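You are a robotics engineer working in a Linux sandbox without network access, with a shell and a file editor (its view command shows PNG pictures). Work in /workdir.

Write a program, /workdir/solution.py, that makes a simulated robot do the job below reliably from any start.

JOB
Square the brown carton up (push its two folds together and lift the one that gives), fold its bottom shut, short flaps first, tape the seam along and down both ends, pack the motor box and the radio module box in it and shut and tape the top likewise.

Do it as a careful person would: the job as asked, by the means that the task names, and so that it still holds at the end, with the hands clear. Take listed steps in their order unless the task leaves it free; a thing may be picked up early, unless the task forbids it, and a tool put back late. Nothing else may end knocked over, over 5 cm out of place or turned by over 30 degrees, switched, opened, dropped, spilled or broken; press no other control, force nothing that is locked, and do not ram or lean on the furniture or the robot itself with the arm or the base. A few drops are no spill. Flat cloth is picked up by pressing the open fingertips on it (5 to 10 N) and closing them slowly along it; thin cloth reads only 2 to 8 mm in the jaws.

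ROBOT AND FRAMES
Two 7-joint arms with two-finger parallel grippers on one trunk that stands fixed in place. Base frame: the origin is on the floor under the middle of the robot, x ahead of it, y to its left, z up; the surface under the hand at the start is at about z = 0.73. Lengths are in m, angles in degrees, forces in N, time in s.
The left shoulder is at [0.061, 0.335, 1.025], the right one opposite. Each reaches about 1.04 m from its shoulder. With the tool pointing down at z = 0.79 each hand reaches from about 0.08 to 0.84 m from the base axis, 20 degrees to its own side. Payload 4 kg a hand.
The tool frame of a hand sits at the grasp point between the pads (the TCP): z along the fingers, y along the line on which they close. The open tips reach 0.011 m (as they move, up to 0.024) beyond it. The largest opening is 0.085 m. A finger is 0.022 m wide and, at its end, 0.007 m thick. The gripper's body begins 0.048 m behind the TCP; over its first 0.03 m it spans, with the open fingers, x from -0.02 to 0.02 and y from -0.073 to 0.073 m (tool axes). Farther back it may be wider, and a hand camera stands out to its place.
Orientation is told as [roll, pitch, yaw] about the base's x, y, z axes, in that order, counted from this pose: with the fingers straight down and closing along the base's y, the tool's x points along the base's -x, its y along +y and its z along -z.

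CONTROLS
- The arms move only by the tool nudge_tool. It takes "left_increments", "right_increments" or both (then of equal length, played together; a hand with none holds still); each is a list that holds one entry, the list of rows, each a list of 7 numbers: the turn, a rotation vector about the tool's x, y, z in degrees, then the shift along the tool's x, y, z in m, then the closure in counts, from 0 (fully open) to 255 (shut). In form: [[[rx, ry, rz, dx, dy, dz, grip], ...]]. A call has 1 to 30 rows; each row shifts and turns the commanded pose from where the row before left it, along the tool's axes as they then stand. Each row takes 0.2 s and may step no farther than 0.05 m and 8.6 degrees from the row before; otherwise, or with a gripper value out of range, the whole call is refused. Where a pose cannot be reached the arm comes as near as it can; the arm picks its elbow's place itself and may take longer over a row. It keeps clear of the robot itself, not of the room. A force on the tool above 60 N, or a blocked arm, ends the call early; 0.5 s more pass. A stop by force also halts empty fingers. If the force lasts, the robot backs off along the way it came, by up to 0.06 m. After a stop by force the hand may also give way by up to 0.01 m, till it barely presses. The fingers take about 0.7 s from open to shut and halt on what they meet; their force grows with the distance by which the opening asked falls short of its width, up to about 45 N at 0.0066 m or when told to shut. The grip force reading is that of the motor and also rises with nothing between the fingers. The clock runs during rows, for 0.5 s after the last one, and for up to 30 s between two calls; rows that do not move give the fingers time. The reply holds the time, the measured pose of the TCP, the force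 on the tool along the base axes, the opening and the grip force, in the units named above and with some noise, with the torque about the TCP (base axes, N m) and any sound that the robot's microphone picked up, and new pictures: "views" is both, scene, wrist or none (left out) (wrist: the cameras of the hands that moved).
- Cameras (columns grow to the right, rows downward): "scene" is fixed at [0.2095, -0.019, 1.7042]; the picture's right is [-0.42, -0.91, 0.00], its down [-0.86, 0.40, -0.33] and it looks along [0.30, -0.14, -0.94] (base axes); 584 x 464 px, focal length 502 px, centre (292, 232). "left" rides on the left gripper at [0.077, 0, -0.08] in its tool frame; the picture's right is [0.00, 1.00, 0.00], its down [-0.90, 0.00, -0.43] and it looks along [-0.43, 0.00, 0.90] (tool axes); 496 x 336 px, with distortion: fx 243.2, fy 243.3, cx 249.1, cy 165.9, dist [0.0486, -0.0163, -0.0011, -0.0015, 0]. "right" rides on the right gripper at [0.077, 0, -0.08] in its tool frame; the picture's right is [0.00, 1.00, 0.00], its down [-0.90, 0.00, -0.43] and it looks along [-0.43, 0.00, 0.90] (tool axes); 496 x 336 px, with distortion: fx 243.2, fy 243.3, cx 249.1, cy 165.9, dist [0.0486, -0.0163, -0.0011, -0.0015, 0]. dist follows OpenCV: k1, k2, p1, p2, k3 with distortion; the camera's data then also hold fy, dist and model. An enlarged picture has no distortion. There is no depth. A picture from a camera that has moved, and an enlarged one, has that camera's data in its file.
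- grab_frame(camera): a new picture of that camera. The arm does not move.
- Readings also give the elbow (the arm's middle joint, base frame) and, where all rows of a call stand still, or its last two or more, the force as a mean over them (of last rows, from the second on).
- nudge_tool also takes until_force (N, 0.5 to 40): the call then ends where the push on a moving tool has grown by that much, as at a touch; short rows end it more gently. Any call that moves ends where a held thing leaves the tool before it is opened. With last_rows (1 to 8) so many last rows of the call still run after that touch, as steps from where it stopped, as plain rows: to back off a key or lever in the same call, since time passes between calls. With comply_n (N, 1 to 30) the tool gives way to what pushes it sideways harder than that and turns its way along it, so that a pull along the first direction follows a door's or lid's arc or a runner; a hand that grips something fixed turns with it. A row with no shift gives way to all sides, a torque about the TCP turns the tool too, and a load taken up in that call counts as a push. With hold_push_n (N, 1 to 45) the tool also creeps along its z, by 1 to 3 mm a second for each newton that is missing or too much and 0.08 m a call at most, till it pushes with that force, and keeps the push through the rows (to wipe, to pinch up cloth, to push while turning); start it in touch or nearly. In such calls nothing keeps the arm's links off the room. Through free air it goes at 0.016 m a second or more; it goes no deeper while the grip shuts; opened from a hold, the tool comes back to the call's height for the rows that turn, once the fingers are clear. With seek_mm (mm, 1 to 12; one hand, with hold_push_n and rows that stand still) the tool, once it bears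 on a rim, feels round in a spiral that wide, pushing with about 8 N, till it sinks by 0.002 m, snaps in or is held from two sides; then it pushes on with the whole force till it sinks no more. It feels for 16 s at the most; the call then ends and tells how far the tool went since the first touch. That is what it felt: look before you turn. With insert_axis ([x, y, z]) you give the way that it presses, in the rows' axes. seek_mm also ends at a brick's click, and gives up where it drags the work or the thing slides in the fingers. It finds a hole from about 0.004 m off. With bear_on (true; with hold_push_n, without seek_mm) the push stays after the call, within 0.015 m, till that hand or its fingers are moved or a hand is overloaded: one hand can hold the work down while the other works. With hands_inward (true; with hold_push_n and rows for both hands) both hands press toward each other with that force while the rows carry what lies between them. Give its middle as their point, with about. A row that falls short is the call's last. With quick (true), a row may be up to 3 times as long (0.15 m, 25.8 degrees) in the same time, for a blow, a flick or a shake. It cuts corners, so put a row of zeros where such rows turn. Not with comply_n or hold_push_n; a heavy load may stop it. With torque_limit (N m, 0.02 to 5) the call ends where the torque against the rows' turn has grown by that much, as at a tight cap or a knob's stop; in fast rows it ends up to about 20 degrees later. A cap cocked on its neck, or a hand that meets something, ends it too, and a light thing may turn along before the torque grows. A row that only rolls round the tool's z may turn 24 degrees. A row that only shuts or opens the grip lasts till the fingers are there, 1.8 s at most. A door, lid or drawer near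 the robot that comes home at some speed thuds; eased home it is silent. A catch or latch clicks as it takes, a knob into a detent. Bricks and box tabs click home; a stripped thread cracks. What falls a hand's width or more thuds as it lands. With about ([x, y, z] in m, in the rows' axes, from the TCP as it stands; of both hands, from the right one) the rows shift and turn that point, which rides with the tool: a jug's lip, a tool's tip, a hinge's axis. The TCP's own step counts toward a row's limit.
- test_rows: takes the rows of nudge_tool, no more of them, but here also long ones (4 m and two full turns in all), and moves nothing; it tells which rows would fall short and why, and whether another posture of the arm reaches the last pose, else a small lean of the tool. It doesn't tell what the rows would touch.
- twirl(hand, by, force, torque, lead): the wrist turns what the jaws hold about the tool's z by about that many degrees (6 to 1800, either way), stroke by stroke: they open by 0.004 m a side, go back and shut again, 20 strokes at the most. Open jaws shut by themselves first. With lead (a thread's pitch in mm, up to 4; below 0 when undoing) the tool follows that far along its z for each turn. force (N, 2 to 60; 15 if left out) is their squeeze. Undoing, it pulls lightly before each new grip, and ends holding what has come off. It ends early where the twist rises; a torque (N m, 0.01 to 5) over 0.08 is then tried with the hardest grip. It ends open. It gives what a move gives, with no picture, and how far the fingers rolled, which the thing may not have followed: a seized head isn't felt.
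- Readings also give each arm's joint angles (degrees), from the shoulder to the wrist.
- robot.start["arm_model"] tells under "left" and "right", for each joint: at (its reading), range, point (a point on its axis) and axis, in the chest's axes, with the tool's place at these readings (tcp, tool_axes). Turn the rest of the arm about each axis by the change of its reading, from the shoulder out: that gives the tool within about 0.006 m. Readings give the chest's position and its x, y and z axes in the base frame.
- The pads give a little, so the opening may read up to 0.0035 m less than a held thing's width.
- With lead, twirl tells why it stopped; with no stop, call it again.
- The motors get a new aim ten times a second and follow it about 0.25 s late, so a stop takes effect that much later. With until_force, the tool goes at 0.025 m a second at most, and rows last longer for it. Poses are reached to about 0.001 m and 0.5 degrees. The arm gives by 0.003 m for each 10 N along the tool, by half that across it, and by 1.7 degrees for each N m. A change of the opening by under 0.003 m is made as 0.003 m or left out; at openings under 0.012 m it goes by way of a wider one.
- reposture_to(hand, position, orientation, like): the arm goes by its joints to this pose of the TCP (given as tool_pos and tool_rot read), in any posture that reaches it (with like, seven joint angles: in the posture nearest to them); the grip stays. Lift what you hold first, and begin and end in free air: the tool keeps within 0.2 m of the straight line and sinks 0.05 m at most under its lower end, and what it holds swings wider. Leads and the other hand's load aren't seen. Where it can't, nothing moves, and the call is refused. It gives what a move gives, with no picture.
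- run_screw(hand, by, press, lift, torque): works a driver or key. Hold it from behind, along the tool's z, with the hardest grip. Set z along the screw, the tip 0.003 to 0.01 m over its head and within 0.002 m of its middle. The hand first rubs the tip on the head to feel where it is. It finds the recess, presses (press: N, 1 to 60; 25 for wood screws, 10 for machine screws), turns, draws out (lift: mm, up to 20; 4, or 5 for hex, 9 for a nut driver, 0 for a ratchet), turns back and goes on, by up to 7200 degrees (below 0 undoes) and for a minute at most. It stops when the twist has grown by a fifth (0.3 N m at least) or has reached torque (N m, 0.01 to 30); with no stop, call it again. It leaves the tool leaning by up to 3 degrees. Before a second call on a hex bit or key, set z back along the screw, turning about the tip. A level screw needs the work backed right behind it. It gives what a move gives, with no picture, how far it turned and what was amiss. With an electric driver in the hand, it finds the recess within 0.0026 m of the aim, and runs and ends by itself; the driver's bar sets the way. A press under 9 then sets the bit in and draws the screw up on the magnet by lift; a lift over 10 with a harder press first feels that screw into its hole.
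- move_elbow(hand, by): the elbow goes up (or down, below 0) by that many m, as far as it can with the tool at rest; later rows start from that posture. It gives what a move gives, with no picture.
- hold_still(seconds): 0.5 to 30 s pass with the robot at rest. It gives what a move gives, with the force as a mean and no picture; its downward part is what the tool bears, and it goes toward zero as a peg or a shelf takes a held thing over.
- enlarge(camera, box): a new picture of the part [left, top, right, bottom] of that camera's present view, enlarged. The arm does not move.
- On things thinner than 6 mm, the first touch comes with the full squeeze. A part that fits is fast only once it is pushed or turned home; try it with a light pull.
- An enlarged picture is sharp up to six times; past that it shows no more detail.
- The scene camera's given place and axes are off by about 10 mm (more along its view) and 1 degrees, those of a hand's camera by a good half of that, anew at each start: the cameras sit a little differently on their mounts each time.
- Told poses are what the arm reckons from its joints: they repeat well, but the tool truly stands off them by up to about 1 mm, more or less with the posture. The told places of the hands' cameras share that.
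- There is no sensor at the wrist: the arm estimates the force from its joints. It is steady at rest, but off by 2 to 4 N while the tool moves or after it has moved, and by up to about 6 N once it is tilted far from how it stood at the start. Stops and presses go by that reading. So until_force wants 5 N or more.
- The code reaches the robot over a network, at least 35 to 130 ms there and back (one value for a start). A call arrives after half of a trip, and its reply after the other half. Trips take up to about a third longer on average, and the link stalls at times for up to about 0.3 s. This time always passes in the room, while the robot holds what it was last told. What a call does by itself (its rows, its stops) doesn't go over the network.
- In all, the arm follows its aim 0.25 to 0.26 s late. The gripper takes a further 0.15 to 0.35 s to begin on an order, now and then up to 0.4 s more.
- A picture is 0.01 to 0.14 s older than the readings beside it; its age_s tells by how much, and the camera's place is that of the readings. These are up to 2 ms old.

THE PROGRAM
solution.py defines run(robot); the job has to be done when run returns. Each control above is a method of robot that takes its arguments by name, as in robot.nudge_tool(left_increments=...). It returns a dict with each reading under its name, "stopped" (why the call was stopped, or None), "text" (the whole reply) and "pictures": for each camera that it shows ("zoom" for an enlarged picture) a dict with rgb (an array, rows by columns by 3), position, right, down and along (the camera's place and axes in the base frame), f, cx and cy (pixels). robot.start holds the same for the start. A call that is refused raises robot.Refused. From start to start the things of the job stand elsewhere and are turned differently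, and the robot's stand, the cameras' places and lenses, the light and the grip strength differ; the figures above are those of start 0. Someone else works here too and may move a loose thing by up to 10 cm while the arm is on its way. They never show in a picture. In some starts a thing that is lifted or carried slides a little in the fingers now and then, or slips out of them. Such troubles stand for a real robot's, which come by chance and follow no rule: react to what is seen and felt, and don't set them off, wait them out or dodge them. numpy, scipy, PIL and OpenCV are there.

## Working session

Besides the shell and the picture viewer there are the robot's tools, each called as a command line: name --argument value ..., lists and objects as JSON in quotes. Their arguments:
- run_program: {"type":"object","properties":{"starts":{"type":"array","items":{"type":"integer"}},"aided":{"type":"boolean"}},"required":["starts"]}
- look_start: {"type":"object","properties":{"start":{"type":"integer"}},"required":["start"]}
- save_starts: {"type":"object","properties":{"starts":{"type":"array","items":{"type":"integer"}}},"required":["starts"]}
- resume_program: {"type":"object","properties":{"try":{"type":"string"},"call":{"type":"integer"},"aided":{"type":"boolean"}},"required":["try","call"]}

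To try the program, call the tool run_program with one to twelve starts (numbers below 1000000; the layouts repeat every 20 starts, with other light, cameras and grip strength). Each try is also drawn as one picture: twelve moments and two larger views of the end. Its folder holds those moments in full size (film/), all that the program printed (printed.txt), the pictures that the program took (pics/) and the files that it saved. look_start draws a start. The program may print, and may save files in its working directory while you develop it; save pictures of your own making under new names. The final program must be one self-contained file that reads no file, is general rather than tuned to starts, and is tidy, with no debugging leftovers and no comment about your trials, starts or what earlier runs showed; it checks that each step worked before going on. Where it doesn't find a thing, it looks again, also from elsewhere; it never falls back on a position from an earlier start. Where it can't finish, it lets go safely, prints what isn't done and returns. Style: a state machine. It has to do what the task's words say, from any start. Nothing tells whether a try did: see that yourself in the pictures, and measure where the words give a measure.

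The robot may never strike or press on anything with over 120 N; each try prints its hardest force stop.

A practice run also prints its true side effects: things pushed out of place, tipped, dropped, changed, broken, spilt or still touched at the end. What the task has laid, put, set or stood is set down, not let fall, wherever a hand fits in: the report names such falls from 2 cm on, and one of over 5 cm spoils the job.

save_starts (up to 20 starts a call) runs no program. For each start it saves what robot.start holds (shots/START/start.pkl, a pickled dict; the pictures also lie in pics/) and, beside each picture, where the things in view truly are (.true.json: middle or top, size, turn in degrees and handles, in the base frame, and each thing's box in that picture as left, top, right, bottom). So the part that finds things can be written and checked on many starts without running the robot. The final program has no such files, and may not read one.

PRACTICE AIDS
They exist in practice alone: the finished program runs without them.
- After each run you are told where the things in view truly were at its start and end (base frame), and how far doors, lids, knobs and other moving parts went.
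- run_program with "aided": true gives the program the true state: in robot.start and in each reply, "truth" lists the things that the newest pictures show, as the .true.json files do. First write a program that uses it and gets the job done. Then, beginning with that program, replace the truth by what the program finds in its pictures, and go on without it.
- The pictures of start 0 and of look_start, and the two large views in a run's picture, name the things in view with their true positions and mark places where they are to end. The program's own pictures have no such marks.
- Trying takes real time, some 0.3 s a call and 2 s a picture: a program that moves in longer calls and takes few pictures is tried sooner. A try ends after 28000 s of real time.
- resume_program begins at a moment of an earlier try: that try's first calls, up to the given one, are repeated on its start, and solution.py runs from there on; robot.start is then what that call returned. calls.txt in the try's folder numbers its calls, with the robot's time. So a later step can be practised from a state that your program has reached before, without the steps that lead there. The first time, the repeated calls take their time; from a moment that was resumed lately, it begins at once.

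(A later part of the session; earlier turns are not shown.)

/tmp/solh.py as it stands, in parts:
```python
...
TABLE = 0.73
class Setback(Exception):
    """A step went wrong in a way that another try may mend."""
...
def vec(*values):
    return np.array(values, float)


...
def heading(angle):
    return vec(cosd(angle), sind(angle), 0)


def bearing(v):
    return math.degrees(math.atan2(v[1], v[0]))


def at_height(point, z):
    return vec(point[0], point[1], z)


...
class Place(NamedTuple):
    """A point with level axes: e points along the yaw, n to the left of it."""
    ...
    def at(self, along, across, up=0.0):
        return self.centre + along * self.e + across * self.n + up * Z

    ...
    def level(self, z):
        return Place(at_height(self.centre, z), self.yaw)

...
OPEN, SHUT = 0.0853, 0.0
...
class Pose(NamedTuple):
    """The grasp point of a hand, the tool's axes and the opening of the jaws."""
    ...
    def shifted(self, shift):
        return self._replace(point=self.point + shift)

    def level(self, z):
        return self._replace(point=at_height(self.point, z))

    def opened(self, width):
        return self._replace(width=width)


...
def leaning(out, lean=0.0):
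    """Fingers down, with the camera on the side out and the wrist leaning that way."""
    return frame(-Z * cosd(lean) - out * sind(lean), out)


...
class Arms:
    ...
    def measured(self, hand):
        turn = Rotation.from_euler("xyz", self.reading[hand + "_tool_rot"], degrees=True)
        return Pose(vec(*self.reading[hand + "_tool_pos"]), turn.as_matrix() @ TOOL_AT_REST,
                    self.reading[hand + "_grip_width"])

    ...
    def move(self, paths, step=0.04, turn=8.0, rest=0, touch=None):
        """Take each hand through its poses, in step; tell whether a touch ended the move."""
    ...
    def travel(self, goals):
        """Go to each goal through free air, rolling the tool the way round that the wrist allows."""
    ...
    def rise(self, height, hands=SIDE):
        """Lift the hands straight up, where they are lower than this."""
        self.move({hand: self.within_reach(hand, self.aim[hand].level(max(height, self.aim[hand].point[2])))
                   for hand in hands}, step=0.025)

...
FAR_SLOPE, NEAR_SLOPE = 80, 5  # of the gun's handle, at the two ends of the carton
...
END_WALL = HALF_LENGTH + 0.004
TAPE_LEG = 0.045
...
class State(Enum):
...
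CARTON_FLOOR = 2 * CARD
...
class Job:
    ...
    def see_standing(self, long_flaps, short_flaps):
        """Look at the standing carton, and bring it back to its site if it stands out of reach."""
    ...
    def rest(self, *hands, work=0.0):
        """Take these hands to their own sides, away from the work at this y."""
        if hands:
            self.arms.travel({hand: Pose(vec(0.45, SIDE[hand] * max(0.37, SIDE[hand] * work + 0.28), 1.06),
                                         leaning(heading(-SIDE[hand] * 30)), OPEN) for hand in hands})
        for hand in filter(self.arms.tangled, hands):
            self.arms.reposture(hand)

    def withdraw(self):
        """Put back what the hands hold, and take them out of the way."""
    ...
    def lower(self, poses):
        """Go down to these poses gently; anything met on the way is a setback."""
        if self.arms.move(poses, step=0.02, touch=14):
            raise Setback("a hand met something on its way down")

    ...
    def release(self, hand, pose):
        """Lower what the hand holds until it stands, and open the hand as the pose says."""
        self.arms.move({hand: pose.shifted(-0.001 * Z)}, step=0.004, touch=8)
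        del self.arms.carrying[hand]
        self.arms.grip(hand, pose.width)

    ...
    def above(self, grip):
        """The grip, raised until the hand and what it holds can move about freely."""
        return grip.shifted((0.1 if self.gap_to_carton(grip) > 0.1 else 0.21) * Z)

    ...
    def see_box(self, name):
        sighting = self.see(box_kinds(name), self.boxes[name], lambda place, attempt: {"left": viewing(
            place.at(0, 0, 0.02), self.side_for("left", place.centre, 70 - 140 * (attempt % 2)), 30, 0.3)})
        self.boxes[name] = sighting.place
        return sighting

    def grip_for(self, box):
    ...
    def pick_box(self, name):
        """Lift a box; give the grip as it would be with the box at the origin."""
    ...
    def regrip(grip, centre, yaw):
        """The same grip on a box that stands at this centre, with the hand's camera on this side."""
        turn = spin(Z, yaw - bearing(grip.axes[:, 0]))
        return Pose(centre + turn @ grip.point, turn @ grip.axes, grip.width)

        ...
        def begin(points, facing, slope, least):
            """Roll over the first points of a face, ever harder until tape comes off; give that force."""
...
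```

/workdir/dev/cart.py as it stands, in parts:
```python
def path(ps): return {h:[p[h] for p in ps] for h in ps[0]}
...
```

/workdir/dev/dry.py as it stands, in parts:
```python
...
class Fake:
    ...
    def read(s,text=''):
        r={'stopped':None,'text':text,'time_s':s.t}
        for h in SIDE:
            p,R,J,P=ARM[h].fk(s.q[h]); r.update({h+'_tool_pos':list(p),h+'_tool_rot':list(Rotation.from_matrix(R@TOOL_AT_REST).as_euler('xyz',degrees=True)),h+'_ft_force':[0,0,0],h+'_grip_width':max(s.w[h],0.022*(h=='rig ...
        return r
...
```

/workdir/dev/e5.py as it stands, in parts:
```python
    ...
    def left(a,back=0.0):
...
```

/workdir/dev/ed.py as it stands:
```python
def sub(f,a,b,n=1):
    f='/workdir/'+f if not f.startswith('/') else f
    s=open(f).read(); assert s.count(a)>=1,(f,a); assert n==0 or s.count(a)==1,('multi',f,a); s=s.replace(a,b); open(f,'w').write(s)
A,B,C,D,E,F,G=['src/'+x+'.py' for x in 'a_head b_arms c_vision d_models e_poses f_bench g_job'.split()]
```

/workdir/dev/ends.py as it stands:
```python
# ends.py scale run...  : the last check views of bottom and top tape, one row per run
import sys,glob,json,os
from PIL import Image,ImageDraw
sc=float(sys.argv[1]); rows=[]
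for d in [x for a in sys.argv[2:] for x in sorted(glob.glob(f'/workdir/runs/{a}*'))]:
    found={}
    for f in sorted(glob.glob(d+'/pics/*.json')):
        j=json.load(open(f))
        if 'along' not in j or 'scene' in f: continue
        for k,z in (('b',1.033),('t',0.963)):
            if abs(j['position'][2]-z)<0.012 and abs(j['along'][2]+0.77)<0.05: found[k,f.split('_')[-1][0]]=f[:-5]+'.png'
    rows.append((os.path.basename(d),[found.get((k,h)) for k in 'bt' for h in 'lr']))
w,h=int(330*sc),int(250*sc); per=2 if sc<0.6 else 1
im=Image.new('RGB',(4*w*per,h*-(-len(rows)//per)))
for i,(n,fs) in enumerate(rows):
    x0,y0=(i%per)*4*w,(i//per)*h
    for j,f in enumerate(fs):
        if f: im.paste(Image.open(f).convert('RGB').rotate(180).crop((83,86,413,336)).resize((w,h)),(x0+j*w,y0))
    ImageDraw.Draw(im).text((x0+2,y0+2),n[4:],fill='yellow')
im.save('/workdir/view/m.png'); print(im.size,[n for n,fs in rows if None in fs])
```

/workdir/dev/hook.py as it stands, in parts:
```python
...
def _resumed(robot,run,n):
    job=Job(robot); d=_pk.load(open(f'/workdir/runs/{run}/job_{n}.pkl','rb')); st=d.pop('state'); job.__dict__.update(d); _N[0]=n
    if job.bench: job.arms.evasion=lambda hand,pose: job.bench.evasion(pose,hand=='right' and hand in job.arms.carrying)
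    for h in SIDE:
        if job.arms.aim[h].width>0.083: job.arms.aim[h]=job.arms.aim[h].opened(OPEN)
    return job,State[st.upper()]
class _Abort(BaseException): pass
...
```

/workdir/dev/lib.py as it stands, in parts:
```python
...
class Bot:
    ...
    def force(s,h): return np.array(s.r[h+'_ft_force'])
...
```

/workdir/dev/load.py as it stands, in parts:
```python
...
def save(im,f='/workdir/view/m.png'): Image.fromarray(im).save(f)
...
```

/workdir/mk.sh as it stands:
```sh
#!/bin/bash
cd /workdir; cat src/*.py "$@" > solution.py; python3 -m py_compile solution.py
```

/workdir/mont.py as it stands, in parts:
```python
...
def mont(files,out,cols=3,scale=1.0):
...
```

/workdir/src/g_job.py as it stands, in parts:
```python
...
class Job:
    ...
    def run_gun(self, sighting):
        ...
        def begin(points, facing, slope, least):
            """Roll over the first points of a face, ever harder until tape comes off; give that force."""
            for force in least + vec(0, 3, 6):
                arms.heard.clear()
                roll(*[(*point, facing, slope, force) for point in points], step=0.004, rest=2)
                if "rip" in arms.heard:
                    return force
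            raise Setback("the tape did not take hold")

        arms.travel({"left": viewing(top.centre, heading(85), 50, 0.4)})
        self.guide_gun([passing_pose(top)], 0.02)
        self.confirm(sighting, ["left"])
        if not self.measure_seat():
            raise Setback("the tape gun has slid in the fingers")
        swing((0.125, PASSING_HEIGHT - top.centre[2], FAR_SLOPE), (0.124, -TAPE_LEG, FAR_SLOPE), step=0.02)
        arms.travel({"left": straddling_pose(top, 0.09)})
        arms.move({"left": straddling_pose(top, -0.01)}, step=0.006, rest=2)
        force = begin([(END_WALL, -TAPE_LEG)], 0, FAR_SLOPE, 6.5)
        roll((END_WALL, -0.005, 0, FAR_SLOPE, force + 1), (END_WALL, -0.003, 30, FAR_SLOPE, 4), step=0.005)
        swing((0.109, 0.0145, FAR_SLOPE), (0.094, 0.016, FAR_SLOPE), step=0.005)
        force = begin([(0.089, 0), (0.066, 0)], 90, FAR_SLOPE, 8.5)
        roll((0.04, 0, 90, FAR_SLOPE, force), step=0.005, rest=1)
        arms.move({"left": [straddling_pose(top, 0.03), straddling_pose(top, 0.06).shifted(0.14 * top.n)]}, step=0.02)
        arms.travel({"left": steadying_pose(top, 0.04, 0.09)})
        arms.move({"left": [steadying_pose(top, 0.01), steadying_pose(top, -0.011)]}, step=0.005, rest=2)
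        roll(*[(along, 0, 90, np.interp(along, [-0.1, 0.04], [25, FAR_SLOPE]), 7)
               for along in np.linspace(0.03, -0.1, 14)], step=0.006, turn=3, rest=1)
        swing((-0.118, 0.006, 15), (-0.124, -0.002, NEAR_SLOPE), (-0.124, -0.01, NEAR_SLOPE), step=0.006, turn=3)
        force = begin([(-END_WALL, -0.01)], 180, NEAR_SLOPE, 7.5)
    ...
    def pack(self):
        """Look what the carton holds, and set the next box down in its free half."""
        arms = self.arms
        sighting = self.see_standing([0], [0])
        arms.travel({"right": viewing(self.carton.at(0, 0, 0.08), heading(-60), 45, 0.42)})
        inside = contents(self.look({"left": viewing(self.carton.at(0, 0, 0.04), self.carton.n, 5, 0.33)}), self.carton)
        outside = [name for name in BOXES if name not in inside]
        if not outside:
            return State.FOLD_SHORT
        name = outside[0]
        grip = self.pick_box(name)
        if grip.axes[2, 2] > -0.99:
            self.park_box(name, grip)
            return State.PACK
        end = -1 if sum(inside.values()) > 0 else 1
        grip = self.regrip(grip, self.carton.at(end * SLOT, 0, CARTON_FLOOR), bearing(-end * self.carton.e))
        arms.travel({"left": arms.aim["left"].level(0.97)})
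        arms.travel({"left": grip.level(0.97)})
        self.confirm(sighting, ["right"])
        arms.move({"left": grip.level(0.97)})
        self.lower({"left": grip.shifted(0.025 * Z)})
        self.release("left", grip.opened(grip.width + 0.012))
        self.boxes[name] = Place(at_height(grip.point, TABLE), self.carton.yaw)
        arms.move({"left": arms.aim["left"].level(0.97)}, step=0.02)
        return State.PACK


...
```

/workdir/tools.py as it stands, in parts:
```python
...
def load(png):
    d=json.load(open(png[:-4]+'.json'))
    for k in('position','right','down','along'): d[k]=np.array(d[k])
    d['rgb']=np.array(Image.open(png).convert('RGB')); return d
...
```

View /workdir/view/m.png

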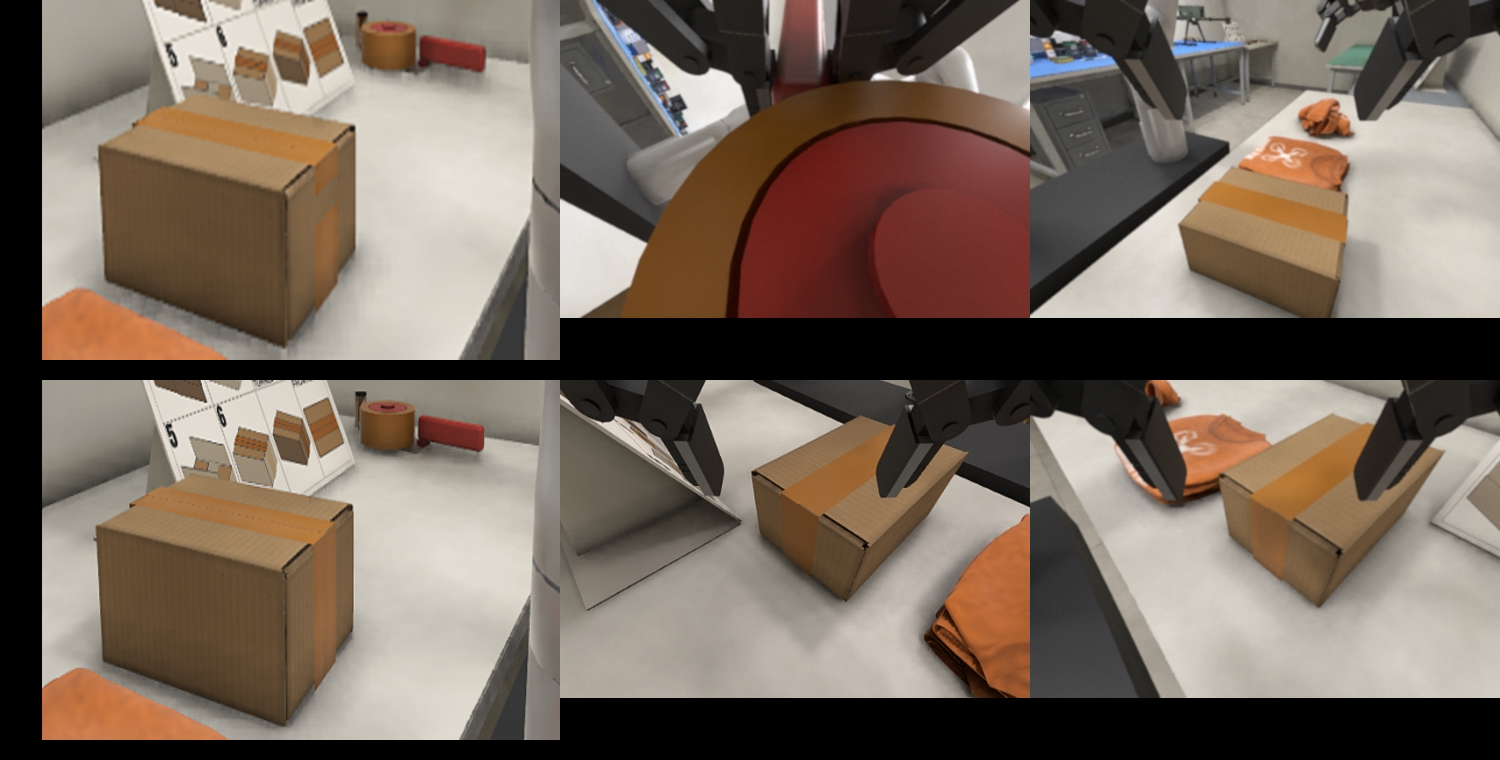

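```bash
cd /workdir && grep -B1 "met something on its way down" runs/0[7-9]*/log.txt | grep " at \[" | cut -c1-140; python3 - <<'E'
exec(open('/workdir/dev/ed.py').read())
sub(G,'''                if "rip" in arms.heard:
                    return force
            raise Setback("the tape did not take hold")
''','''                if "rip" in arms.heard:
                    break
            return force
''')
sub(G,'''        force = begin([(END_WALL, -TAPE_LEG)], 0, FAR_SLOPE, 6.5)
''','''        force = begin([(END_WALL, -TAPE_LEG)], 0, FAR_SLOPE, 6.5)
        if "rip" not in arms.heard:
            raise Setback("the tape did not take hold")
''')
sub(G,'''        self.lower({"left": grip.shifted(0.025 * Z)})
        self.release("left", grip.opened(grip.width + 0.012))
''','''        self.lower({"left": grip.shifted((0.065 if inside else 0.025) * Z)})
        if arms.move({"left": grip.shifted(0.025 * Z)}, step=0.02, touch=14):
            grip = grip.level(arms.aim["left"].point[2])  # it has come to stand on the other box
        self.release("left", grip.opened(grip.width + 0.012))
''')
E
grep -A1 "pack the boxes" runs/093_start77/log.txt | cut -c1-80; grep -A1 "pack the boxes" runs/093_start71/log.txt | cut -c1-80; cat dev/x.py | head -30
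```

```text
runs/075_start0/log.txt-      at [('clear', 1350), ('pick_box', 1308), ('take', 1233)] (array([0.693, 0.033, 0.778]), [13, 63, -10, 54, -8, 
runs/082_start39/log.txt-      at [('pack', 1669), ('pick_box', 1358), ('take', 1284)] (array([0.565, 0.119, 0.858]), [18, 38, 0, 89, -8, 45
runs/087_start45/log.txt-      at [('clear', 1438), ('pick_box', 1394), ('take', 1308)] (array([0.601, 0.22 , 0.779]), [13, 49, 5, 83, -6, 4
runs/087_start50/log.txt-      at [('clear', 1438), ('pick_box', 1394), ('take', 1308)] (array([ 0.378, -0.077,  0.782]), [55, 45, 5, 90, -4
pack the boxes
   [333] t=569 [6, 36, -4, 65, -29, 87, -70] [5, 35, 7, 67, -33, 92, -61]
--
pack the boxes
   [371] t=628 [34, 40, -4, 61, 2, 78, 127] [1, 43, 6, 45, -33, 109, -62]
--
pack the boxes
   [411] t=690 [40, 33, -5, 74, 2, 72, -60] [1, 42, 6, 45, -33, 108, -62]
pack the boxes
   [354] t=606 [10, 37, -5, 63, -29, 85, -75] [3, 35, 12, 67, -34, 96, -55]
--
pack the boxes
   [389] t=660 [32, 47, -21, 50, 16, 84, 120] [-1, 43, 11, 44, -35, 112, -56]
--
pack the boxes
   [427] t=719 [43, 38, -8, 66, 5, 75, -61] [-3, 43, 7, 44, -32, 111, -57]
_MAXSET=2
def _fs(self): raise _Abort()
Job.fold_short=_fs
_rp=Arms.reposture
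def _rp2(self,hand):
    t=self.reading['time_s']; q=self.reading[hand+'_joint angles']; d=self.elbow_drift(hand); _rp(self,hand)
    print('   rp',[int(x) for x in q],round(d),'->',round(self.elbow_drift(hand)),'dt',round(self.reading['time_s']-t,1),'lag',*[(1000*self.lag(h)).round(1) for h in SIDE],self.reading['text'][:100].replace('\n','|'))
Arms.reposture=_rp2
```

```bash
cd /workdir && cat > dev/x.py <<'E'
def experiment(robot):
    t=robot.start['time_s']
    run,n,off,yaw={569:('093_start77',333,0.008,20),606:('093_start71',354,-0.012,5)}[round(t)]
    job,st=_resumed(robot,run,n); a=job.arms
    job.see_standing([0],[0])
    grip=job.pick_box('motor box')
    grip=job.regrip(grip,job.carton.at(off,0.005,CARTON_FLOOR),bearing(-job.carton.e)+yaw)
    a.travel({'left':a.aim['left'].level(0.97)}); a.travel({'left':grip.level(0.97)})
    del a.carrying['left']; a.grip('left',OPEN); job.withdraw()
    job.run(State.PACK)
E
./mk.sh dev/hook.py dev/x.py
```

```text
(no output)
```

resume_program --try "093_start77" --call 333 --aided true

```text
start 77: the program ran to its end; ended at 944 s after 230 calls; force stops 0; side effects: mended motor was dropped, not set down; picture: runs/095_start77/film.png
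truly, at the start (base frame, m): brown carton middle [0.472, -0.1, 0.732], turned -104.0 degrees; motor box middle [0.602, 0.108, 0.75], turned 134.0 degrees; brown carton inside top [0.431, -0.09, 0.803], turned -104.0 degrees; radio module box middle [0.651, -0.065, 0.746], turned 104.0 degrees; brown carton back top flap middle [0.519, -0.256, 0.741], turned to 0.0 degrees (shut 90.0, open 0.0); brown carton back wall middle [0.438, -0.236, 0.741], turned to 178.0 degrees (shut 90.0, open 0.0); brown carton back bottom flap middle [0.356, -0.215, 0.741], turned to 0.0 degrees (shut 90.0, open 0.0); brown carton right bottom flap middle [0.353, -0.246, 0.734], turned to -0.0 degrees (shut 90.0, open 0.0); brown carton front top flap middle [0.553, -0.12, 0.732], turned to 0.0 degrees (shut 90.0, open 0.0); folded orange t-shirt middle [0.49, 0.368, 0.761], turned -89.0 degrees; brown carton left top flap middle [0.556, -0.09, 0.738], turned to 0.0 degrees (shut 90.0, open 0.0); brown carton left wall middle [0.479, -0.071, 0.738], turned to 2.0 degrees (shut 90.0, open 0.0); folded orange t-shirt middle [0.493, 0.372, 0.74], turned -91.0 degrees; brown carton front bottom flap middle [0.39, -0.08, 0.732], turned to 0.0 degrees (shut 90.0, open 0.0); red tape gun middle [0.583, -0.444, 0.759], turned 10.0 degrees; brown carton left bottom flap middle [0.401, -0.051, 0.738], turned to 0.0 degrees (shut 90.0, open 0.0)
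truly, at the end (base frame, m): brown carton middle [0.47, 0.041, 0.78], turned 16.0 degrees; folded orange t-shirt middle [0.49, 0.368, 0.761], turned -89.0 degrees; folded orange t-shirt middle [0.493, 0.372, 0.74], turned -91.0 degrees; red tape gun middle [0.589, -0.438, 0.759], turned 10.0 degrees; brown carton back top flap middle [0.503, -0.062, 0.828], turned to 90.1 degrees (shut 90.0, open 0.0); brown carton back wall middle [0.513, -0.096, 0.78], turned to 91.5 degrees (shut 90.0, open 0.0); brown carton left top flap middle [0.428, -0.045, 0.824], turned to 89.9 degrees (shut 90.0, open 0.0); brown carton left wall middle [0.394, -0.056, 0.78], turned to 88.5 degrees (shut 90.0, open 0.0); brown carton front top flap middle [0.48, 0.007, 0.828], turned to 90.3 degrees (shut 90.0, open 0.0); brown carton right top flap middle [0.555, -0.01, 0.824], turned to 89.9 degrees (shut 90.0, open 0.0)
truly, parts that move: brown carton back top flap turns from 90 (shut) to 0 (open) degrees: 0 at the start, -0.3 to 90.3 on the way, 90.1 at the end; brown carton back wall turns from 90 (shut) to 0 (open) degrees: 178 at the start, 45 to 178 on the way, 91.5 at the end; brown carton back bottom flap turns from 90 (shut) to 0 (open) degrees: 0 at the start, 0 to 90.3 on the way, 90 at the end; brown carton right bottom flap turns from 90 (shut) to 0 (open) degrees: -0 at the start, -0 to 116.8 on the way, 89.7 at the end; brown carton front top flap turns from 90 (shut) to 0 (open) degrees: 0 at the start, -0.9 to 90.3 on the way, 90.3 at the end; brown carton left top flap turns from 90 (shut) to 0 (open) degrees: 0 at the start, 0 to 102.4 on the way, 89.9 at the end; brown carton left wall turns from 90 (shut) to 0 (open) degrees: 2 at the start, 2 to 135 on the way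, 88.5 at the end; brown carton front bottom flap turns from 90 (shut) to 0 (open) degrees: 0 at the start, 0 to 90.3 on the way, 90 at the end
```

```bash
cd /workdir && head -48 runs/095_start77/log.txt | cut -c1-210; tail -3 runs/095_start77/log.txt
```

```text
   [336] saw upright carton [ 0.482 -0.029] 13.9 [91.  2.  1.  2.  0.] q=0.93 moved 0 err [1.2 0.9] -0.1 BBF90 BTF1 BW92 FBF90 FTF1 LBF90 LTF0 LW88 RBF90 RTF0 RW88 (0.2s)
   [342] saw motor box [0.67  0.338] -0.1 [] q=1.00 moved 2 err [-0.6  1.4] -0.1  (0.1s)
   [346] saw motor box [0.67  0.337] 0.2 [] q=0.99 moved 1 err [-0.6  0.1] 0.2  (0.1s)
      [348] confirm motor box 73/73
      [351] confirm motor box 117/117
pack the boxes
   [363] t=610 [-3, 11, 3, 91, -1, 77, 37] [-7, 11, -2, 90, 0, 77, 35]
   [367] saw upright carton [ 0.483 -0.029] 14.2 [91.  1.  1.  2.  0.] q=0.94 moved 1 err [1.5 1. ] 0.2 BBF90 BTF1 BW92 FBF90 FTF1 LBF90 LTF0 LW88 RBF90 RTF0 RW88 (0.2s)
   inside {'motor box': np.float64(0.004902283753109212)} {'motor box': array([ 5.,  4., 26.]), 'radio module box': array([301., 425.,  16.])}
   [378] saw radio module box [0.671 0.458] 0.4 [] q=0.91 moved 2 err [-0.1  1.3] 0.4  (0.1s)
   [381] saw radio module box [0.671 0.457] 0.2 [] q=0.89 moved 1 err [-0.3 -0.1] 0.2  (0.2s)
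      [383] confirm radio module box 82/82
      [386] confirm radio module box 147/147
      [393] confirm upright carton 168/187
      [396] stop: stopped in row 3 (left hand): the force on the tool changed by as much as was asked; the commanded pose now lies on the row's line
pack the boxes
   [399] t=662 [46, 33, 4, 74, -2, 72, -56] [1, 42, 6, 45, -33, 108, -62]
   [407] saw upright carton [ 0.484 -0.029] 14.2 [91.  1.  1.  2.  0.] q=0.95 moved 0 err [1.1 0.8] 0.2 BBF90 BTF1 BW92 FBF90 FTF0 LBF90 LTF0 LW88 RBF90 RTF0 RW88 (0.2s)
   inside {'motor box': np.float64(0.01808986757817894), 'radio module box': np.float64(-0.045087240118320965)} {'motor box': array([ 5.,  4., 26.]), 'radio module box': array([-48.,   2.,  48.])}
fold the short flaps
   [412] t=675 [48, 46, 11, 43, -4, 96, -144] [1, 42, 6, 45, -32, 108, -62]
   [416] saw upright carton [ 0.484 -0.029] 14.1 [91.  4.  1.  2. -0.] q=0.91 moved 0 err [1.2 1.1] 0.1 BBF90 BTF1 BW92 FBF90 FTF0 LBF90 LTF0 LW88 RBF90 RTF0 RW88 (0.8s)
      [427] confirm upright carton 288/289
      [429] stop: stopped in row 6 (right hand): the force on the tool changed by as much as was asked; the commanded pose now lies on the row's lin
fold the long flaps
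   [431] t=705 [22, 42, -10, 68, -6, 66, -41] [33, 29, -20, 94, 25, 63, 129]
   [443] saw upright carton [ 0.487 -0.029] 14.9 [91.  1. 60. -1. 60.] q=0.92 moved 3 err [1.6 0.5] -0.1 BBF90 BTF1 BW92 FBF90 FTF-1 LBF90 LTF52 LW88 RBF90 RTF58 RW88 (3.4s)
      [447] confirm upright carton 573/577
      [448] lower l lag [ 1. -0.  5.] F [-1. -2. 10.]
      [456] fold_long l lag [ 3. -2.  5.] F [ 1. -4.  9.] r lag [1. 2. 5.] F [-0.  3.  6.]
tape the seam
   [458] t=758 [14, 17, -6, 107, -34, 42, -102] [14, 30, 10, 86, -36, 72, -66]
   [461] saw upright carton [ 0.486 -0.028] 14.9 [91. 42. 70. 42. 70.] q=0.94 moved 0 err [1.3 0.6] -0.1 BBF90 BTF42 BW92 FBF90 FTF41 LBF90 LTF87 LW88 RBF90 RTF87 RW88 (2.1s)
   [468] saw tape gun [ 0.544 -0.466] 9.8 [] q=0.92 moved 1 err [2.  0.2] -0.2  (0.1s)
      [473] confirm tape gun 135/143
      [476] confirm tape gun 136/157
      [478] seat [-2.9  0.3  2.5] -12.7 roller [ 2.6  0.3 -0.9] true centre [ 41.9 -17.6  -8.2]
        [486] roller [  20. -124.  -60.] 35 FR [-2.6  2.9 -6.4] Mz 0.38 FL [ 0. -0.  2.] w 0.0221 J6 109 
        [493] roller [ 125. -126.   20.] 80 FR [-1.7  1.5 -5.9] Mz 0.1 FL [-0.  1.  1.] w 0.0221 J6 102 
      [494] confirm upright carton 187/193
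      [495] seat [-3.5 -0.2  2.8] -10.7 roller [ 3.3 -0.2  5.9] true centre [ 42.8 -17.4  -7.8]
        [497] roller [124.  -0. -45.] 80 FR [-2.7  0.1 -5.8] Mz 0.19 FL [-0.  1.  1.] w 0.0221 J6 99 
      [500] run_gun l lag [ 3. -2. 10.] F [ 0.  2. 15.]
        [501] roller [106.  -1. -43.] 78 FR [ 1.5  0.7 -6.5] Mz -0.69 FL [ 2.  2. 12.] w 0.0228 J6 99 rip
        [502] roller [107.  -1.   4.] 79 FR [-2.8  2.7 -4.7] Mz -0.21 FL [ 2.  2. 12.] w 0.0221 J6 99 rip
        [503] roller [95. -1. 18.] 80 FR [-3.   0.4 -6.4] Mz 0.08 FL [ 2.  2. 12.] w 0.0221 J6 98 
        [504] roller [69.  0. 14.] 79 FR [-1.7  0.9  2.2] Mz 0.03 FL [ 2.  2. 12.] w 0.0221 J6 98 rip rip
        [505] roller [43.  0. 14.] 79 FR [-3.2  2.4  2.9] Mz -0.04 FL [ 2.  2. 12.] w 0.0221 J6 98 rip
      bare 0.0 cos [0.5, -0.86]
      bare 0.0 cos [-0.86, 0.5]
the carton is packed and taped
```

```bash
cd /workdir && ./mk.sh && cat > dev/inside.py <<'E'
# inside.py run... : the last look into the open carton of each try
import sys,glob,json,os
from PIL import Image,ImageDraw
ims=[]
for d in [x for a in sys.argv[1:] for x in sorted(glob.glob(f'/workdir/runs/{a}*'))]:
    last=None
    for f in sorted(glob.glob(d+'/pics/*left.json')):
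        j=json.load(open(f))
        if 'along' in j and abs(j['position'][2]-1.099)<0.02 and j['along'][2]<-0.94 and int(os.path.basename(f)[:3])>300: last=f
    im=Image.open(last[:-5]+'.png').convert('RGB').crop((98,10,398,240)) if last else Image.new('RGB',(300,230))
    ImageDraw.Draw(im).text((2,2),os.path.basename(d)[4:]+' '+(os.path.basename(last)[:3] if last else ''),fill='yellow'); ims.append(im)
c=5 if len(ims)<=10 else 6
m=Image.new('RGB',(300*c,230*-(-len(ims)//c)))
for i,im in enumerate(ims): m.paste(im,(300*(i%c),230*(i//c)))
m.save('/workdir/view/i.png')
E
python3 dev/inside.py 094; python3 - <<'E'
import json,glob
for f in sorted(glob.glob('/workdir/runs/094_start80/pics/*.json')):
    j=json.load(open(f)); n=f.split('/')[-1]
    if 'along' in j and 370<int(n[:3])<440: print(n,[round(x,2) for x in j['position']],round(j['along'][2],2),end=' | ')
E
```

```text
374_right.json [0.44, -0.51, 1.06] -0.78 | 382_left.json [0.62, 0.09, 1.06] -0.52 | 383_right.json [0.62, -0.35, 1.06] -0.52 | 386_left.json [0.67, 0.03, 1.01] -0.77 | 387_right.json [0.38, -0.24, 1.03] -0.77 | 390_left.json [0.63, 0.1, 1.06] -0.52 | 391_right.json [0.63, -0.35, 1.06] -0.52 | 422_left.json [0.61, 0.1, 1.06] -0.52 | 423_right.json [0.62, -0.35, 1.06] -0.52 | 425_left.json [0.61, 0.1, 1.06] -0.52 | 426_right.json [0.62, -0.35, 1.06] -0.52 | 430_left.json [0.48, -0.07, 1.08] -0.95 | 436_left.json [0.61, 0.19, 1.01] -0.72 | 
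```

View /workdir/view/i.png

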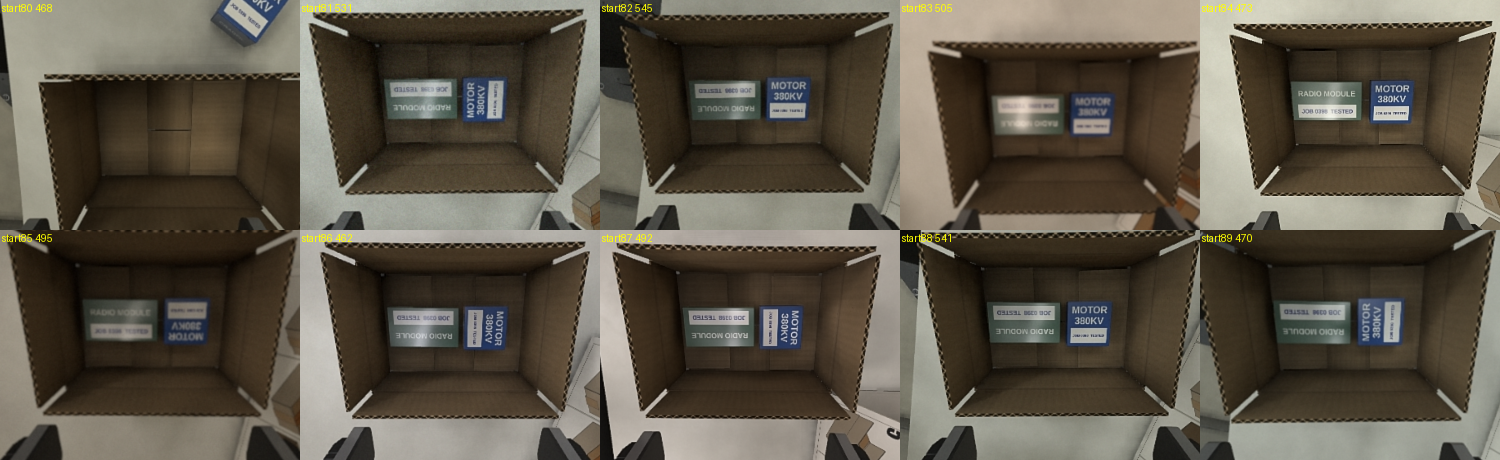

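```bash
cd /workdir && python3 - <<'E'
import json,glob,sys
sys.path.insert(0,'/workdir'); from mont import mont
fs=[]
for f in sorted(glob.glob('/workdir/runs/094_start80/pics/*left.json')):
    j=json.load(open(f)); n=f.split('/')[-1]
    if 'along' in j and 466<int(n[:3])<560: print(n[:3],[round(x,2) for x in j['position']],round(j['along'][2],2),end=' | '); fs.append((j['along'][2],f[:-5]+'.png'))
top=[f for a,f in fs if a<-0.93]
mont(['/workdir/runs/094_start80/pics/386_left.png']+top[-3:],'/workdir/view/m.png',4,0.75)
E
sed -i 's/abs(j\[.position.\]\[2\]-1.099)<0.02/abs(j["position"][2]-1.09)<0.03/' dev/inside.py; sed -i 's/abs(j\[.position.\]\[2\]-z)<0.012/abs(j["position"][2]-z)<0.03/' dev/ends.py
```

```text
468 [0.48, -0.07, 1.08] -0.95 | 474 [0.61, 0.2, 1.01] -0.72 | 481 [0.45, 0.13, 1.17] -0.9 | 485 [0.45, -0.09, 1.17] -0.9 | 493 [0.62, 0.17, 1.01] -0.72 | 495 [0.62, 0.09, 1.06] -0.9 | 497 [0.62, 0.09, 1.06] -0.9 | 501 [0.62, 0.09, 0.85] -0.9 | 524 [0.62, 0.09, 1.06] -0.52 | 529 [0.48, -0.07, 1.08] -0.95 | 535 [0.59, 0.09, 1.01] -0.73 | 539 [0.74, 0.21, 0.94] -0.9 | 541 [0.74, 0.21, 0.94] -0.9 | 544 [0.74, 0.21, 0.84] -0.9 | 559 [0.62, 0.09, 1.06] -0.52 | 
```

View /workdir/view/m.png

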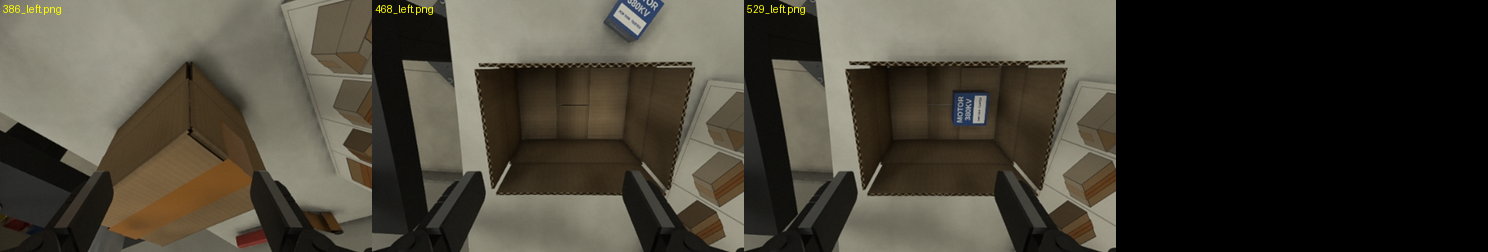

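```bash
cd /workdir && python3 dev/inside.py 094_start80 && python3 -c "
from PIL import Image
Image.open('/workdir/view/i.png').crop((0,0,300,230)).save('/workdir/view/i.png')"; cat src/f_bench.py | sed -n 1,400p | grep -n "def parking_spot" -A22; grep -n "def balls_of" -A12 src/*.py
```

```text
177:    def parking_spot(self, taken):
178-        """A free place for a box, to the left of the work and near the left shoulder."""
179-        def free(point):
180-            return (self.clearance(np.array([(*point, 0.07)])) > 0
181-                    and all(np.linalg.norm((point - other)[:2]) > 0.115 for other in taken))
182-        spots = [vec(x, y, TABLE) for x in np.arange(max(0.38, self.edge + 0.1), 0.8, 0.01)
183-                 for y in self.flat_place.centre[1] + np.arange(0.3, 0.6, 0.01)]
184-        return Place(min(filter(free, spots), key=lambda point: np.linalg.norm(point - self.shoulders["left"])), 0)
185-
186-
src/f_bench.py:16:def balls_of(pose, balls=HAND_BALLS):
src/f_bench.py-17-    return np.column_stack([pose.point + balls[:, :3] @ pose.axes.T, balls[:, 3]])
src/f_bench.py-18-
src/f_bench.py-19-
src/f_bench.py-20-def landmarks(views):
src/f_bench.py-21-    """Points in space that show in two of the views."""
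src/f_bench.py-22-    sift, points = cv2.SIFT_create(contrastThreshold=0.02), [np.zeros((0, 3))]
src/f_bench.py-23-    marks = [sift.detectAndCompute((160 * view.light).clip(0, 255).astype(np.uint8), 1 - view.hidden)
src/f_bench.py-24-             for view in views]
src/f_bench.py-25-    for first, second in itertools.combinations(range(len(views)), 2):
src/f_bench.py-26-        if min(len(marks[first][0]), len(marks[second][0])) < 10:
src/f_bench.py-27-            continue
src/f_bench.py-28-        matches = [best for best, other in cv2.BFMatcher().knnMatch(marks[first][1], marks[second][1], k=2)
```

View /workdir/view/i.png

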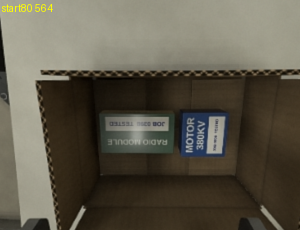

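```bash
cd /workdir && for f in $(grep -l "slipped out of the fingers" runs/0[6-9]*/log.txt); do awk -v f=$f '/confirm (motor|radio|tape)/{n=$3; c++} /saw (motor|radio)/{s=$0} /setback: a thing slipped/{print f, n, substr(s,1,70)}' $f; done; echo; cat runs/0[89]*/log.txt | grep -c "confirm motor"; cat runs/0[89]*/log.txt | grep -c "confirm radio"; python3 - <<'E'
import json,glob
t=json.load(open(glob.glob('/workdir/shots/0/pics/*scene.true.json')[0]))
t=t['things'] if isinstance(t,dict) else t
print([x for x in t if 'box' in x['name']])
E
```

```text
runs/082_start25/log.txt motor    [48] saw motor box [0.598 0.221] 8.6 [] q=0.83 moved 1 err [-0.9 -1
runs/082_start39/log.txt motor    [376] saw motor box [0.67  0.332] 0.3 [] q=0.86 moved 2 err [ 1.4 -
runs/084_start20/log.txt radio    [78] saw radio module box [0.692 0.026] -81.2 [] q=0.94 moved 0 err
runs/087_start38/log.txt motor    [465] saw motor box [0.573 0.452] -1.3 [] q=0.78 moved 0 err [0.2 0
runs/087_start50/log.txt motor    [116] saw motor box [ 0.418 -0.022] -96.7 [] q=0.99 moved 1 err [0.
runs/089_start48/log.txt motor    [464] saw motor box [0.62  0.451] -0.4 [] q=1.00 moved 0 err [-0.  
runs/089_start48/log.txt motor    [494] saw motor box [0.621 0.45 ] -0.3 [] q=1.00 moved 0 err [ 0.2 
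runs/093_start73/log.txt motor    [386] saw motor box [0.669 0.458] -0.7 [] q=1.00 moved 0 err [0.2 0
runs/093_start76/log.txt motor    [380] saw motor box [0.62 0.37] 0.3 [] q=0.83 moved 3 err [-1.1 -1.
runs/093_start76/log.txt motor    [447] saw motor box [0.621 0.37 ] 0.6 [] q=0.86 moved 3 err [-1.1 -
runs/093_start76/log.txt motor    [479] saw motor box [0.619 0.367] 5.8 [] q=0.86 moved 3 err [-0.7 -
runs/093_start78/log.txt tape    [97] saw motor box [ 0.43  -0.096] 28.1 [] q=0.91 moved 1 err [ 0.5

169
143
[{'name': 'motor box', 'centre': [0.496, 0.079, 0.75], 'size': [0.056, 0.056, 0.04], 'yaw': 68.0, 'tilt': 0, 'foot_top_z': [0.73, 0.77], 'box': [165, 261, 199, 296]}, {'name': 'radio module box', 'centre': [0.693, 0.027, 0.746], 'size': [0.095, 0.052, 0.032], 'yaw': 99.0, 'tilt': 0, 'foot_top_z': [0.73, 0.762], 'box': [143, 159, 199, 208]}]
```

```bash
cd /workdir && cat > dev/x.py <<'E'
def experiment(robot):
    job,st=_resumed(robot,'093_start76',430); a=job.arms
    job.rest('right')
    for name,depth,shut in [('motor box',d,s) for d,s in ((0,0),(0.008,0),(0,1),(0,0),(0.008,1),(0.008,0))]+[('radio module box',0,0)]:
        box=job.see_box(name); grip=job.grip_for(box).shifted(-depth*Z); op=grip.width+0.024
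        a.travel({'left':job.above(grip).opened(op)}); a.move({'left':grip.opened(op)},step=0.02)
        f0=vec(*robot.hold_still(seconds=0.5)['left_ft_force'])
        w=a.grip('left',0 if shut else grip.width-0.01); out=[]
        print(name,depth,shut,'width',w,'grasp',a.reading['left_grasp_force'])
        for up in (0.02,0.09,0.2):
            a.move({'left':a.aim['left'].level(grip.point[2]+up)},step=0.025,rest=3); robot.grab_frame(camera='left')
            print('    ',up,'w',a.reading['left_grip_width'],'g',a.reading['left_grasp_force'],'Fz',round(a.force('left')[2]-f0[2],1),'rel',(1000*(vec(*_T[name]['centre'])-a.measured('left').point)).round(1),_T[name].get('tilt'))
        a.move({'left':a.aim['left'].level(grip.point[2]+0.02)},step=0.025); a.move({'left':a.aim['left'].level(grip.point[2])},step=0.004,touch=8); a.grip('left',op); a.rise(0.9,['left'])
E
./mk.sh dev/hook.py dev/x.py
```

```text
(no output)
```

resume_program --try "093_start76" --call 430 --aided true

```text
start 76: the program ran to its end; ended at 912 s after 152 calls; force stops 0; side effects: none; picture: runs/096_start76/film.png
truly, at the start (base frame, m): brown carton middle [0.416, -0.008, 0.732], turned -79.0 degrees; motor box middle [0.421, 0.269, 0.75], turned 26.0 degrees; brown carton inside top [0.375, -0.016, 0.803], turned -79.0 degrees; radio module box middle [0.568, 0.176, 0.746], turned -102.0 degrees; brown carton back top flap middle [0.524, -0.13, 0.741], turned to 0.0 degrees (shut 90.0, open 0.0); brown carton back wall middle [0.442, -0.145, 0.741], turned to 178.0 degrees (shut 90.0, open 0.0); folded orange t-shirt middle [0.44, 0.468, 0.761], turned -89.0 degrees; red tape gun middle [0.532, -0.338, 0.759], turned 6.0 degrees; brown carton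 back bottom flap middle [0.36, -0.161, 0.741], turned to 0.0 degrees (shut 90.0, open 0.0); folded orange t-shirt middle [0.443, 0.472, 0.74], turned -91.0 degrees; brown carton front top flap middle [0.499, 0.008, 0.732], turned to 0.0 degrees (shut 90.0, open 0.0); brown carton left top flap middle [0.489, 0.037, 0.738], turned to 0.0 degrees (shut 90.0, open 0.0); brown carton left wall middle [0.411, 0.022, 0.738], turned to 2.0 degrees (shut 90.0, open 0.0); carton leaflet middle [0.792, -0.021, 0.863], turned -87.0 degrees; brown carton front bottom flap middle [0.334, -0.023, 0.732], turned to 0.0 degrees (shut 90.0, open 0.0); brown carton left bottom flap middle [0.332, 0.007, 0.738], turned to 0.0 degrees (shut 90.0, open 0.0)
truly, at the end (base frame, m): brown carton middle [0.462, 0.13, 0.78], turned 14.0 degrees; motor box middle [0.623, 0.403, 0.75], turned 3.0 degrees; brown carton inside top [0.48, 0.06, 0.738], turned 14.0 degrees; radio module box middle [0.62, 0.493, 0.746], turned 180.0 degrees; folded orange t-shirt middle [0.438, 0.468, 0.761], turned -89.0 degrees; folded orange t-shirt middle [0.44, 0.473, 0.74], turned -91.0 degrees; red tape gun middle [0.533, -0.335, 0.759], turned 6.0 degrees; brown carton front top flap middle [0.462, 0.13, 0.864], turned to 1.0 degrees (shut 90.0, open 0.0); brown carton right top flap middle [0.579, 0.085, 0.86], turned to 0.2 degrees (shut 90.0, open 0.0); brown carton back top flap middle [0.497, -0.009, 0.864], turned to 0.8 degrees (shut 90.0, open 0.0); brown carton right wall middle [0.579, 0.085, 0.78], turned to 89.8 degrees (shut 90.0, open 0.0)
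truly, parts that move: brown carton back top flap turns from 90 (shut) to 0 (open) degrees: 0 at the start, -0.1 to 1.2 on the way, 0.8 at the end; brown carton back wall turns from 90 (shut) to 0 (open) degrees: 178 at the start, 45 to 178 on the way, 90.2 at the end; brown carton back bottom flap turns from 90 (shut) to 0 (open) degrees: 0 at the start, 0 to 90.1 on the way, 89.8 at the end; brown carton front top flap turns from 90 (shut) to 0 (open) degrees: 0 at the start, -0.5 to 1.6 on the way, 1 at the end; brown carton left top flap turns from 90 (shut) to 0 (open) degrees: 0 at the start, 0 to 0 on the way, 0 at the end; brown carton left wall turns from 90 (shut) to 0 (open) degrees: 2 at the start, 2 to 135 on the way, 89.8 at the end; brown carton front bottom flap turns from 90 (shut) to 0 (open) degrees: 0 at the start, 0 to 90.1 on the way, 90 at the end; brown carton left bottom flap turns from 90 (shut) to 0 (open) degrees: 0 at the start, 0 to 115.6 on the way, 89.7 at the end
```

```bash
cd /workdir && cut -c1-170 runs/096_start76/log.txt
```

```text
   [437] saw motor box [0.62  0.373] -0.6 [] q=1.00 moved 2 err [-1.7  1.6] -0.6  (0.1s)
motor box 0 0 width 0.056 grasp 30.7
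     0.02 w 0.056 g 30.8 Fz -0.4 rel [  0.7   0.  -17.9] 0
     0.09 w 0.0464 g 0.0 Fz 0.6 rel [   2.6    9.8 -108.1] 0
     0.2 w 0.0464 g 0.1 Fz -1.3 rel [   3.3    9.4 -217.7] 0
      [451] stop: stopped in row 4 (left hand): the force on the tool changed by as much as was asked; the commanded pose now lies on the row's line
   [458] saw motor box [0.623 0.384] 6.8 [] q=1.00 moved 12 err [-1.5  1.5] -1.2  (0.1s)
motor box 0.008 0 width 0.0563 grasp 30.7
     0.02 w 0.0563 g 31.1 Fz -3.6 rel [  0.8  -0.6 -10.5] 0
     0.09 w 0.0563 g 31.0 Fz -3.0 rel [  1.2   0.1 -10.5] 0
     0.2 w 0.0563 g 31.2 Fz -3.5 rel [  0.5   0.5 -10.8] 0
   [478] saw motor box [0.623 0.386] 7.0 [] q=1.00 moved 1 err [-1.4  1. ] -1.0  (0.1s)
motor box 0 1 width 0.056 grasp 33.2
     0.02 w 0.056 g 33.5 Fz -2.2 rel [  1.   -0.3 -19. ] 0
     0.09 w 0.056 g 33.4 Fz -2.6 rel [  0.2   0.  -18.8] 0
     0.2 w 0.056 g 33.4 Fz -1.5 rel [  0.5  -0.4 -19. ] 0
   [498] saw motor box [0.622 0.388] 6.4 [] q=1.00 moved 2 err [-1.7  2. ] -0.6  (0.1s)
motor box 0 0 width 0.056 grasp 30.6
     0.02 w 0.056 g 30.8 Fz -4.0 rel [  1.1  -0.4 -19. ] 0
     0.09 w 0.056 g 30.7 Fz -3.1 rel [  1.5  -0.4 -19.1] 0
     0.2 w 0.056 g 30.8 Fz -2.4 rel [  1.   -0.2 -19.1] 0
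      [512] stop: stopped in row 6 (left hand): the force on the tool changed by as much as was asked; the commanded pose now lies on the row's line
   [520] saw motor box [0.623 0.39 ] 5.7 [] q=1.00 moved 2 err [-1.5  1.9] -1.3  (0.1s)
motor box 0.008 1 width 0.0563 grasp 33.5
     0.02 w 0.0563 g 34.0 Fz -3.3 rel [  1.    0.  -11.2] 0
     0.09 w 0.0 g 27.1 Fz -0.6 rel [ -1.3  -0.2 -99.8] 0
     0.2 w 0.0 g 27.0 Fz -1.8 rel [  -0.4   -0.3 -210. ] 0
      [534] experiment l lag [ 4. -0. 14.] F [-0. -1. 19.]
      [535] stop: stopped in row 3 (left hand): the force on the tool changed by as much as was asked; the commanded pose now lies on the row's line
   [543] saw motor box [0.624 0.406] 3.7 [] q=0.96 moved 16 err [-1.4  1.8] -0.3  (0.1s)
motor box 0.008 0 width 0.056 grasp 31.0
     0.02 w 0.056 g 30.6 Fz -4.4 rel [ 0.4 -1.3 -9.8] 0
     0.09 w 0.056 g 31.0 Fz -2.4 rel [  0.2  -1.8 -10.7] 0
     0.2 w 0.056 g 30.3 Fz -4.4 rel [ 0.5 -1.7 -9.8] 0
   [567] saw radio module box [0.618 0.493] -0.4 [] q=0.86 moved 3 err [-1.8  1. ] -0.4  (0.1s)
radio module box 0 0 width 0.0513 grasp 28.2
     0.02 w 0.0513 g 27.3 Fz -2.6 rel [  3.   -0.4 -20.4] 0
     0.09 w 0.0513 g 27.4 Fz -2.6 rel [  2.6   0.3 -20.5] 0
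     0.2 w 0.0513 g 27.3 Fz -3.0 rel [  3.1  -0.4 -20.4] 0
```

```bash
cd /workdir && cat > dev/x.py <<'E'
_MAXSET=3
def experiment(robot):
    job,st=_resumed(robot,'093_start77',333); a=job.arms
    job.see_standing([0],[0])
    def _fs(self): raise _Abort()
    for spot_,z,yaw in ((vec(0.52,0.36,0),0.05,25),(vec(0.55,0.268,0),0.045,10),(vec(0.665,0.445,0),0.04,30)):
        try: grip=job.pick_box('motor box')
        except Setback as e:
            print('FAILED',e); job.withdraw()
            t=_T['motor box']; c=vec(*t['centre']); job.boxes['motor box']=Place(c-0.02*Z,t['yaw'])
            grip=Pose(c+0.018*Z,leaning(heading(t['yaw']%90)),0.056); a.travel({'left':grip.shifted(0.1*Z).opened(0.08)}); a.move({'left':grip.opened(0.08)},step=0.02,touch=10); a.grip('left',0.046); a.carrying['left']=grip; a.rise(0.95,['left']); grip=grip.shifted(-c+0.02*Z)
        grip=job.regrip(grip,at_height(spot_,TABLE+z),yaw)
        a.travel({'left':a.aim['left'].level(0.95)}); a.travel({'left':grip.level(0.95)}); a.move({'left':grip},step=0.02,touch=8)
        del a.carrying['left']; a.grip('left',OPEN); job.withdraw(); robot.grab_frame(camera='scene')
        print('PUT',_T['motor box'],[ (k,_T[k]['centre'],_T[k]['size']) for k in _T if 'shirt' in k])
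    try: job.pick_box('motor box'); print('picked')
    except Setback as e: print('FAILED',e)
E
./mk.sh dev/hook.py dev/x.py
```

```text
(no output)
```

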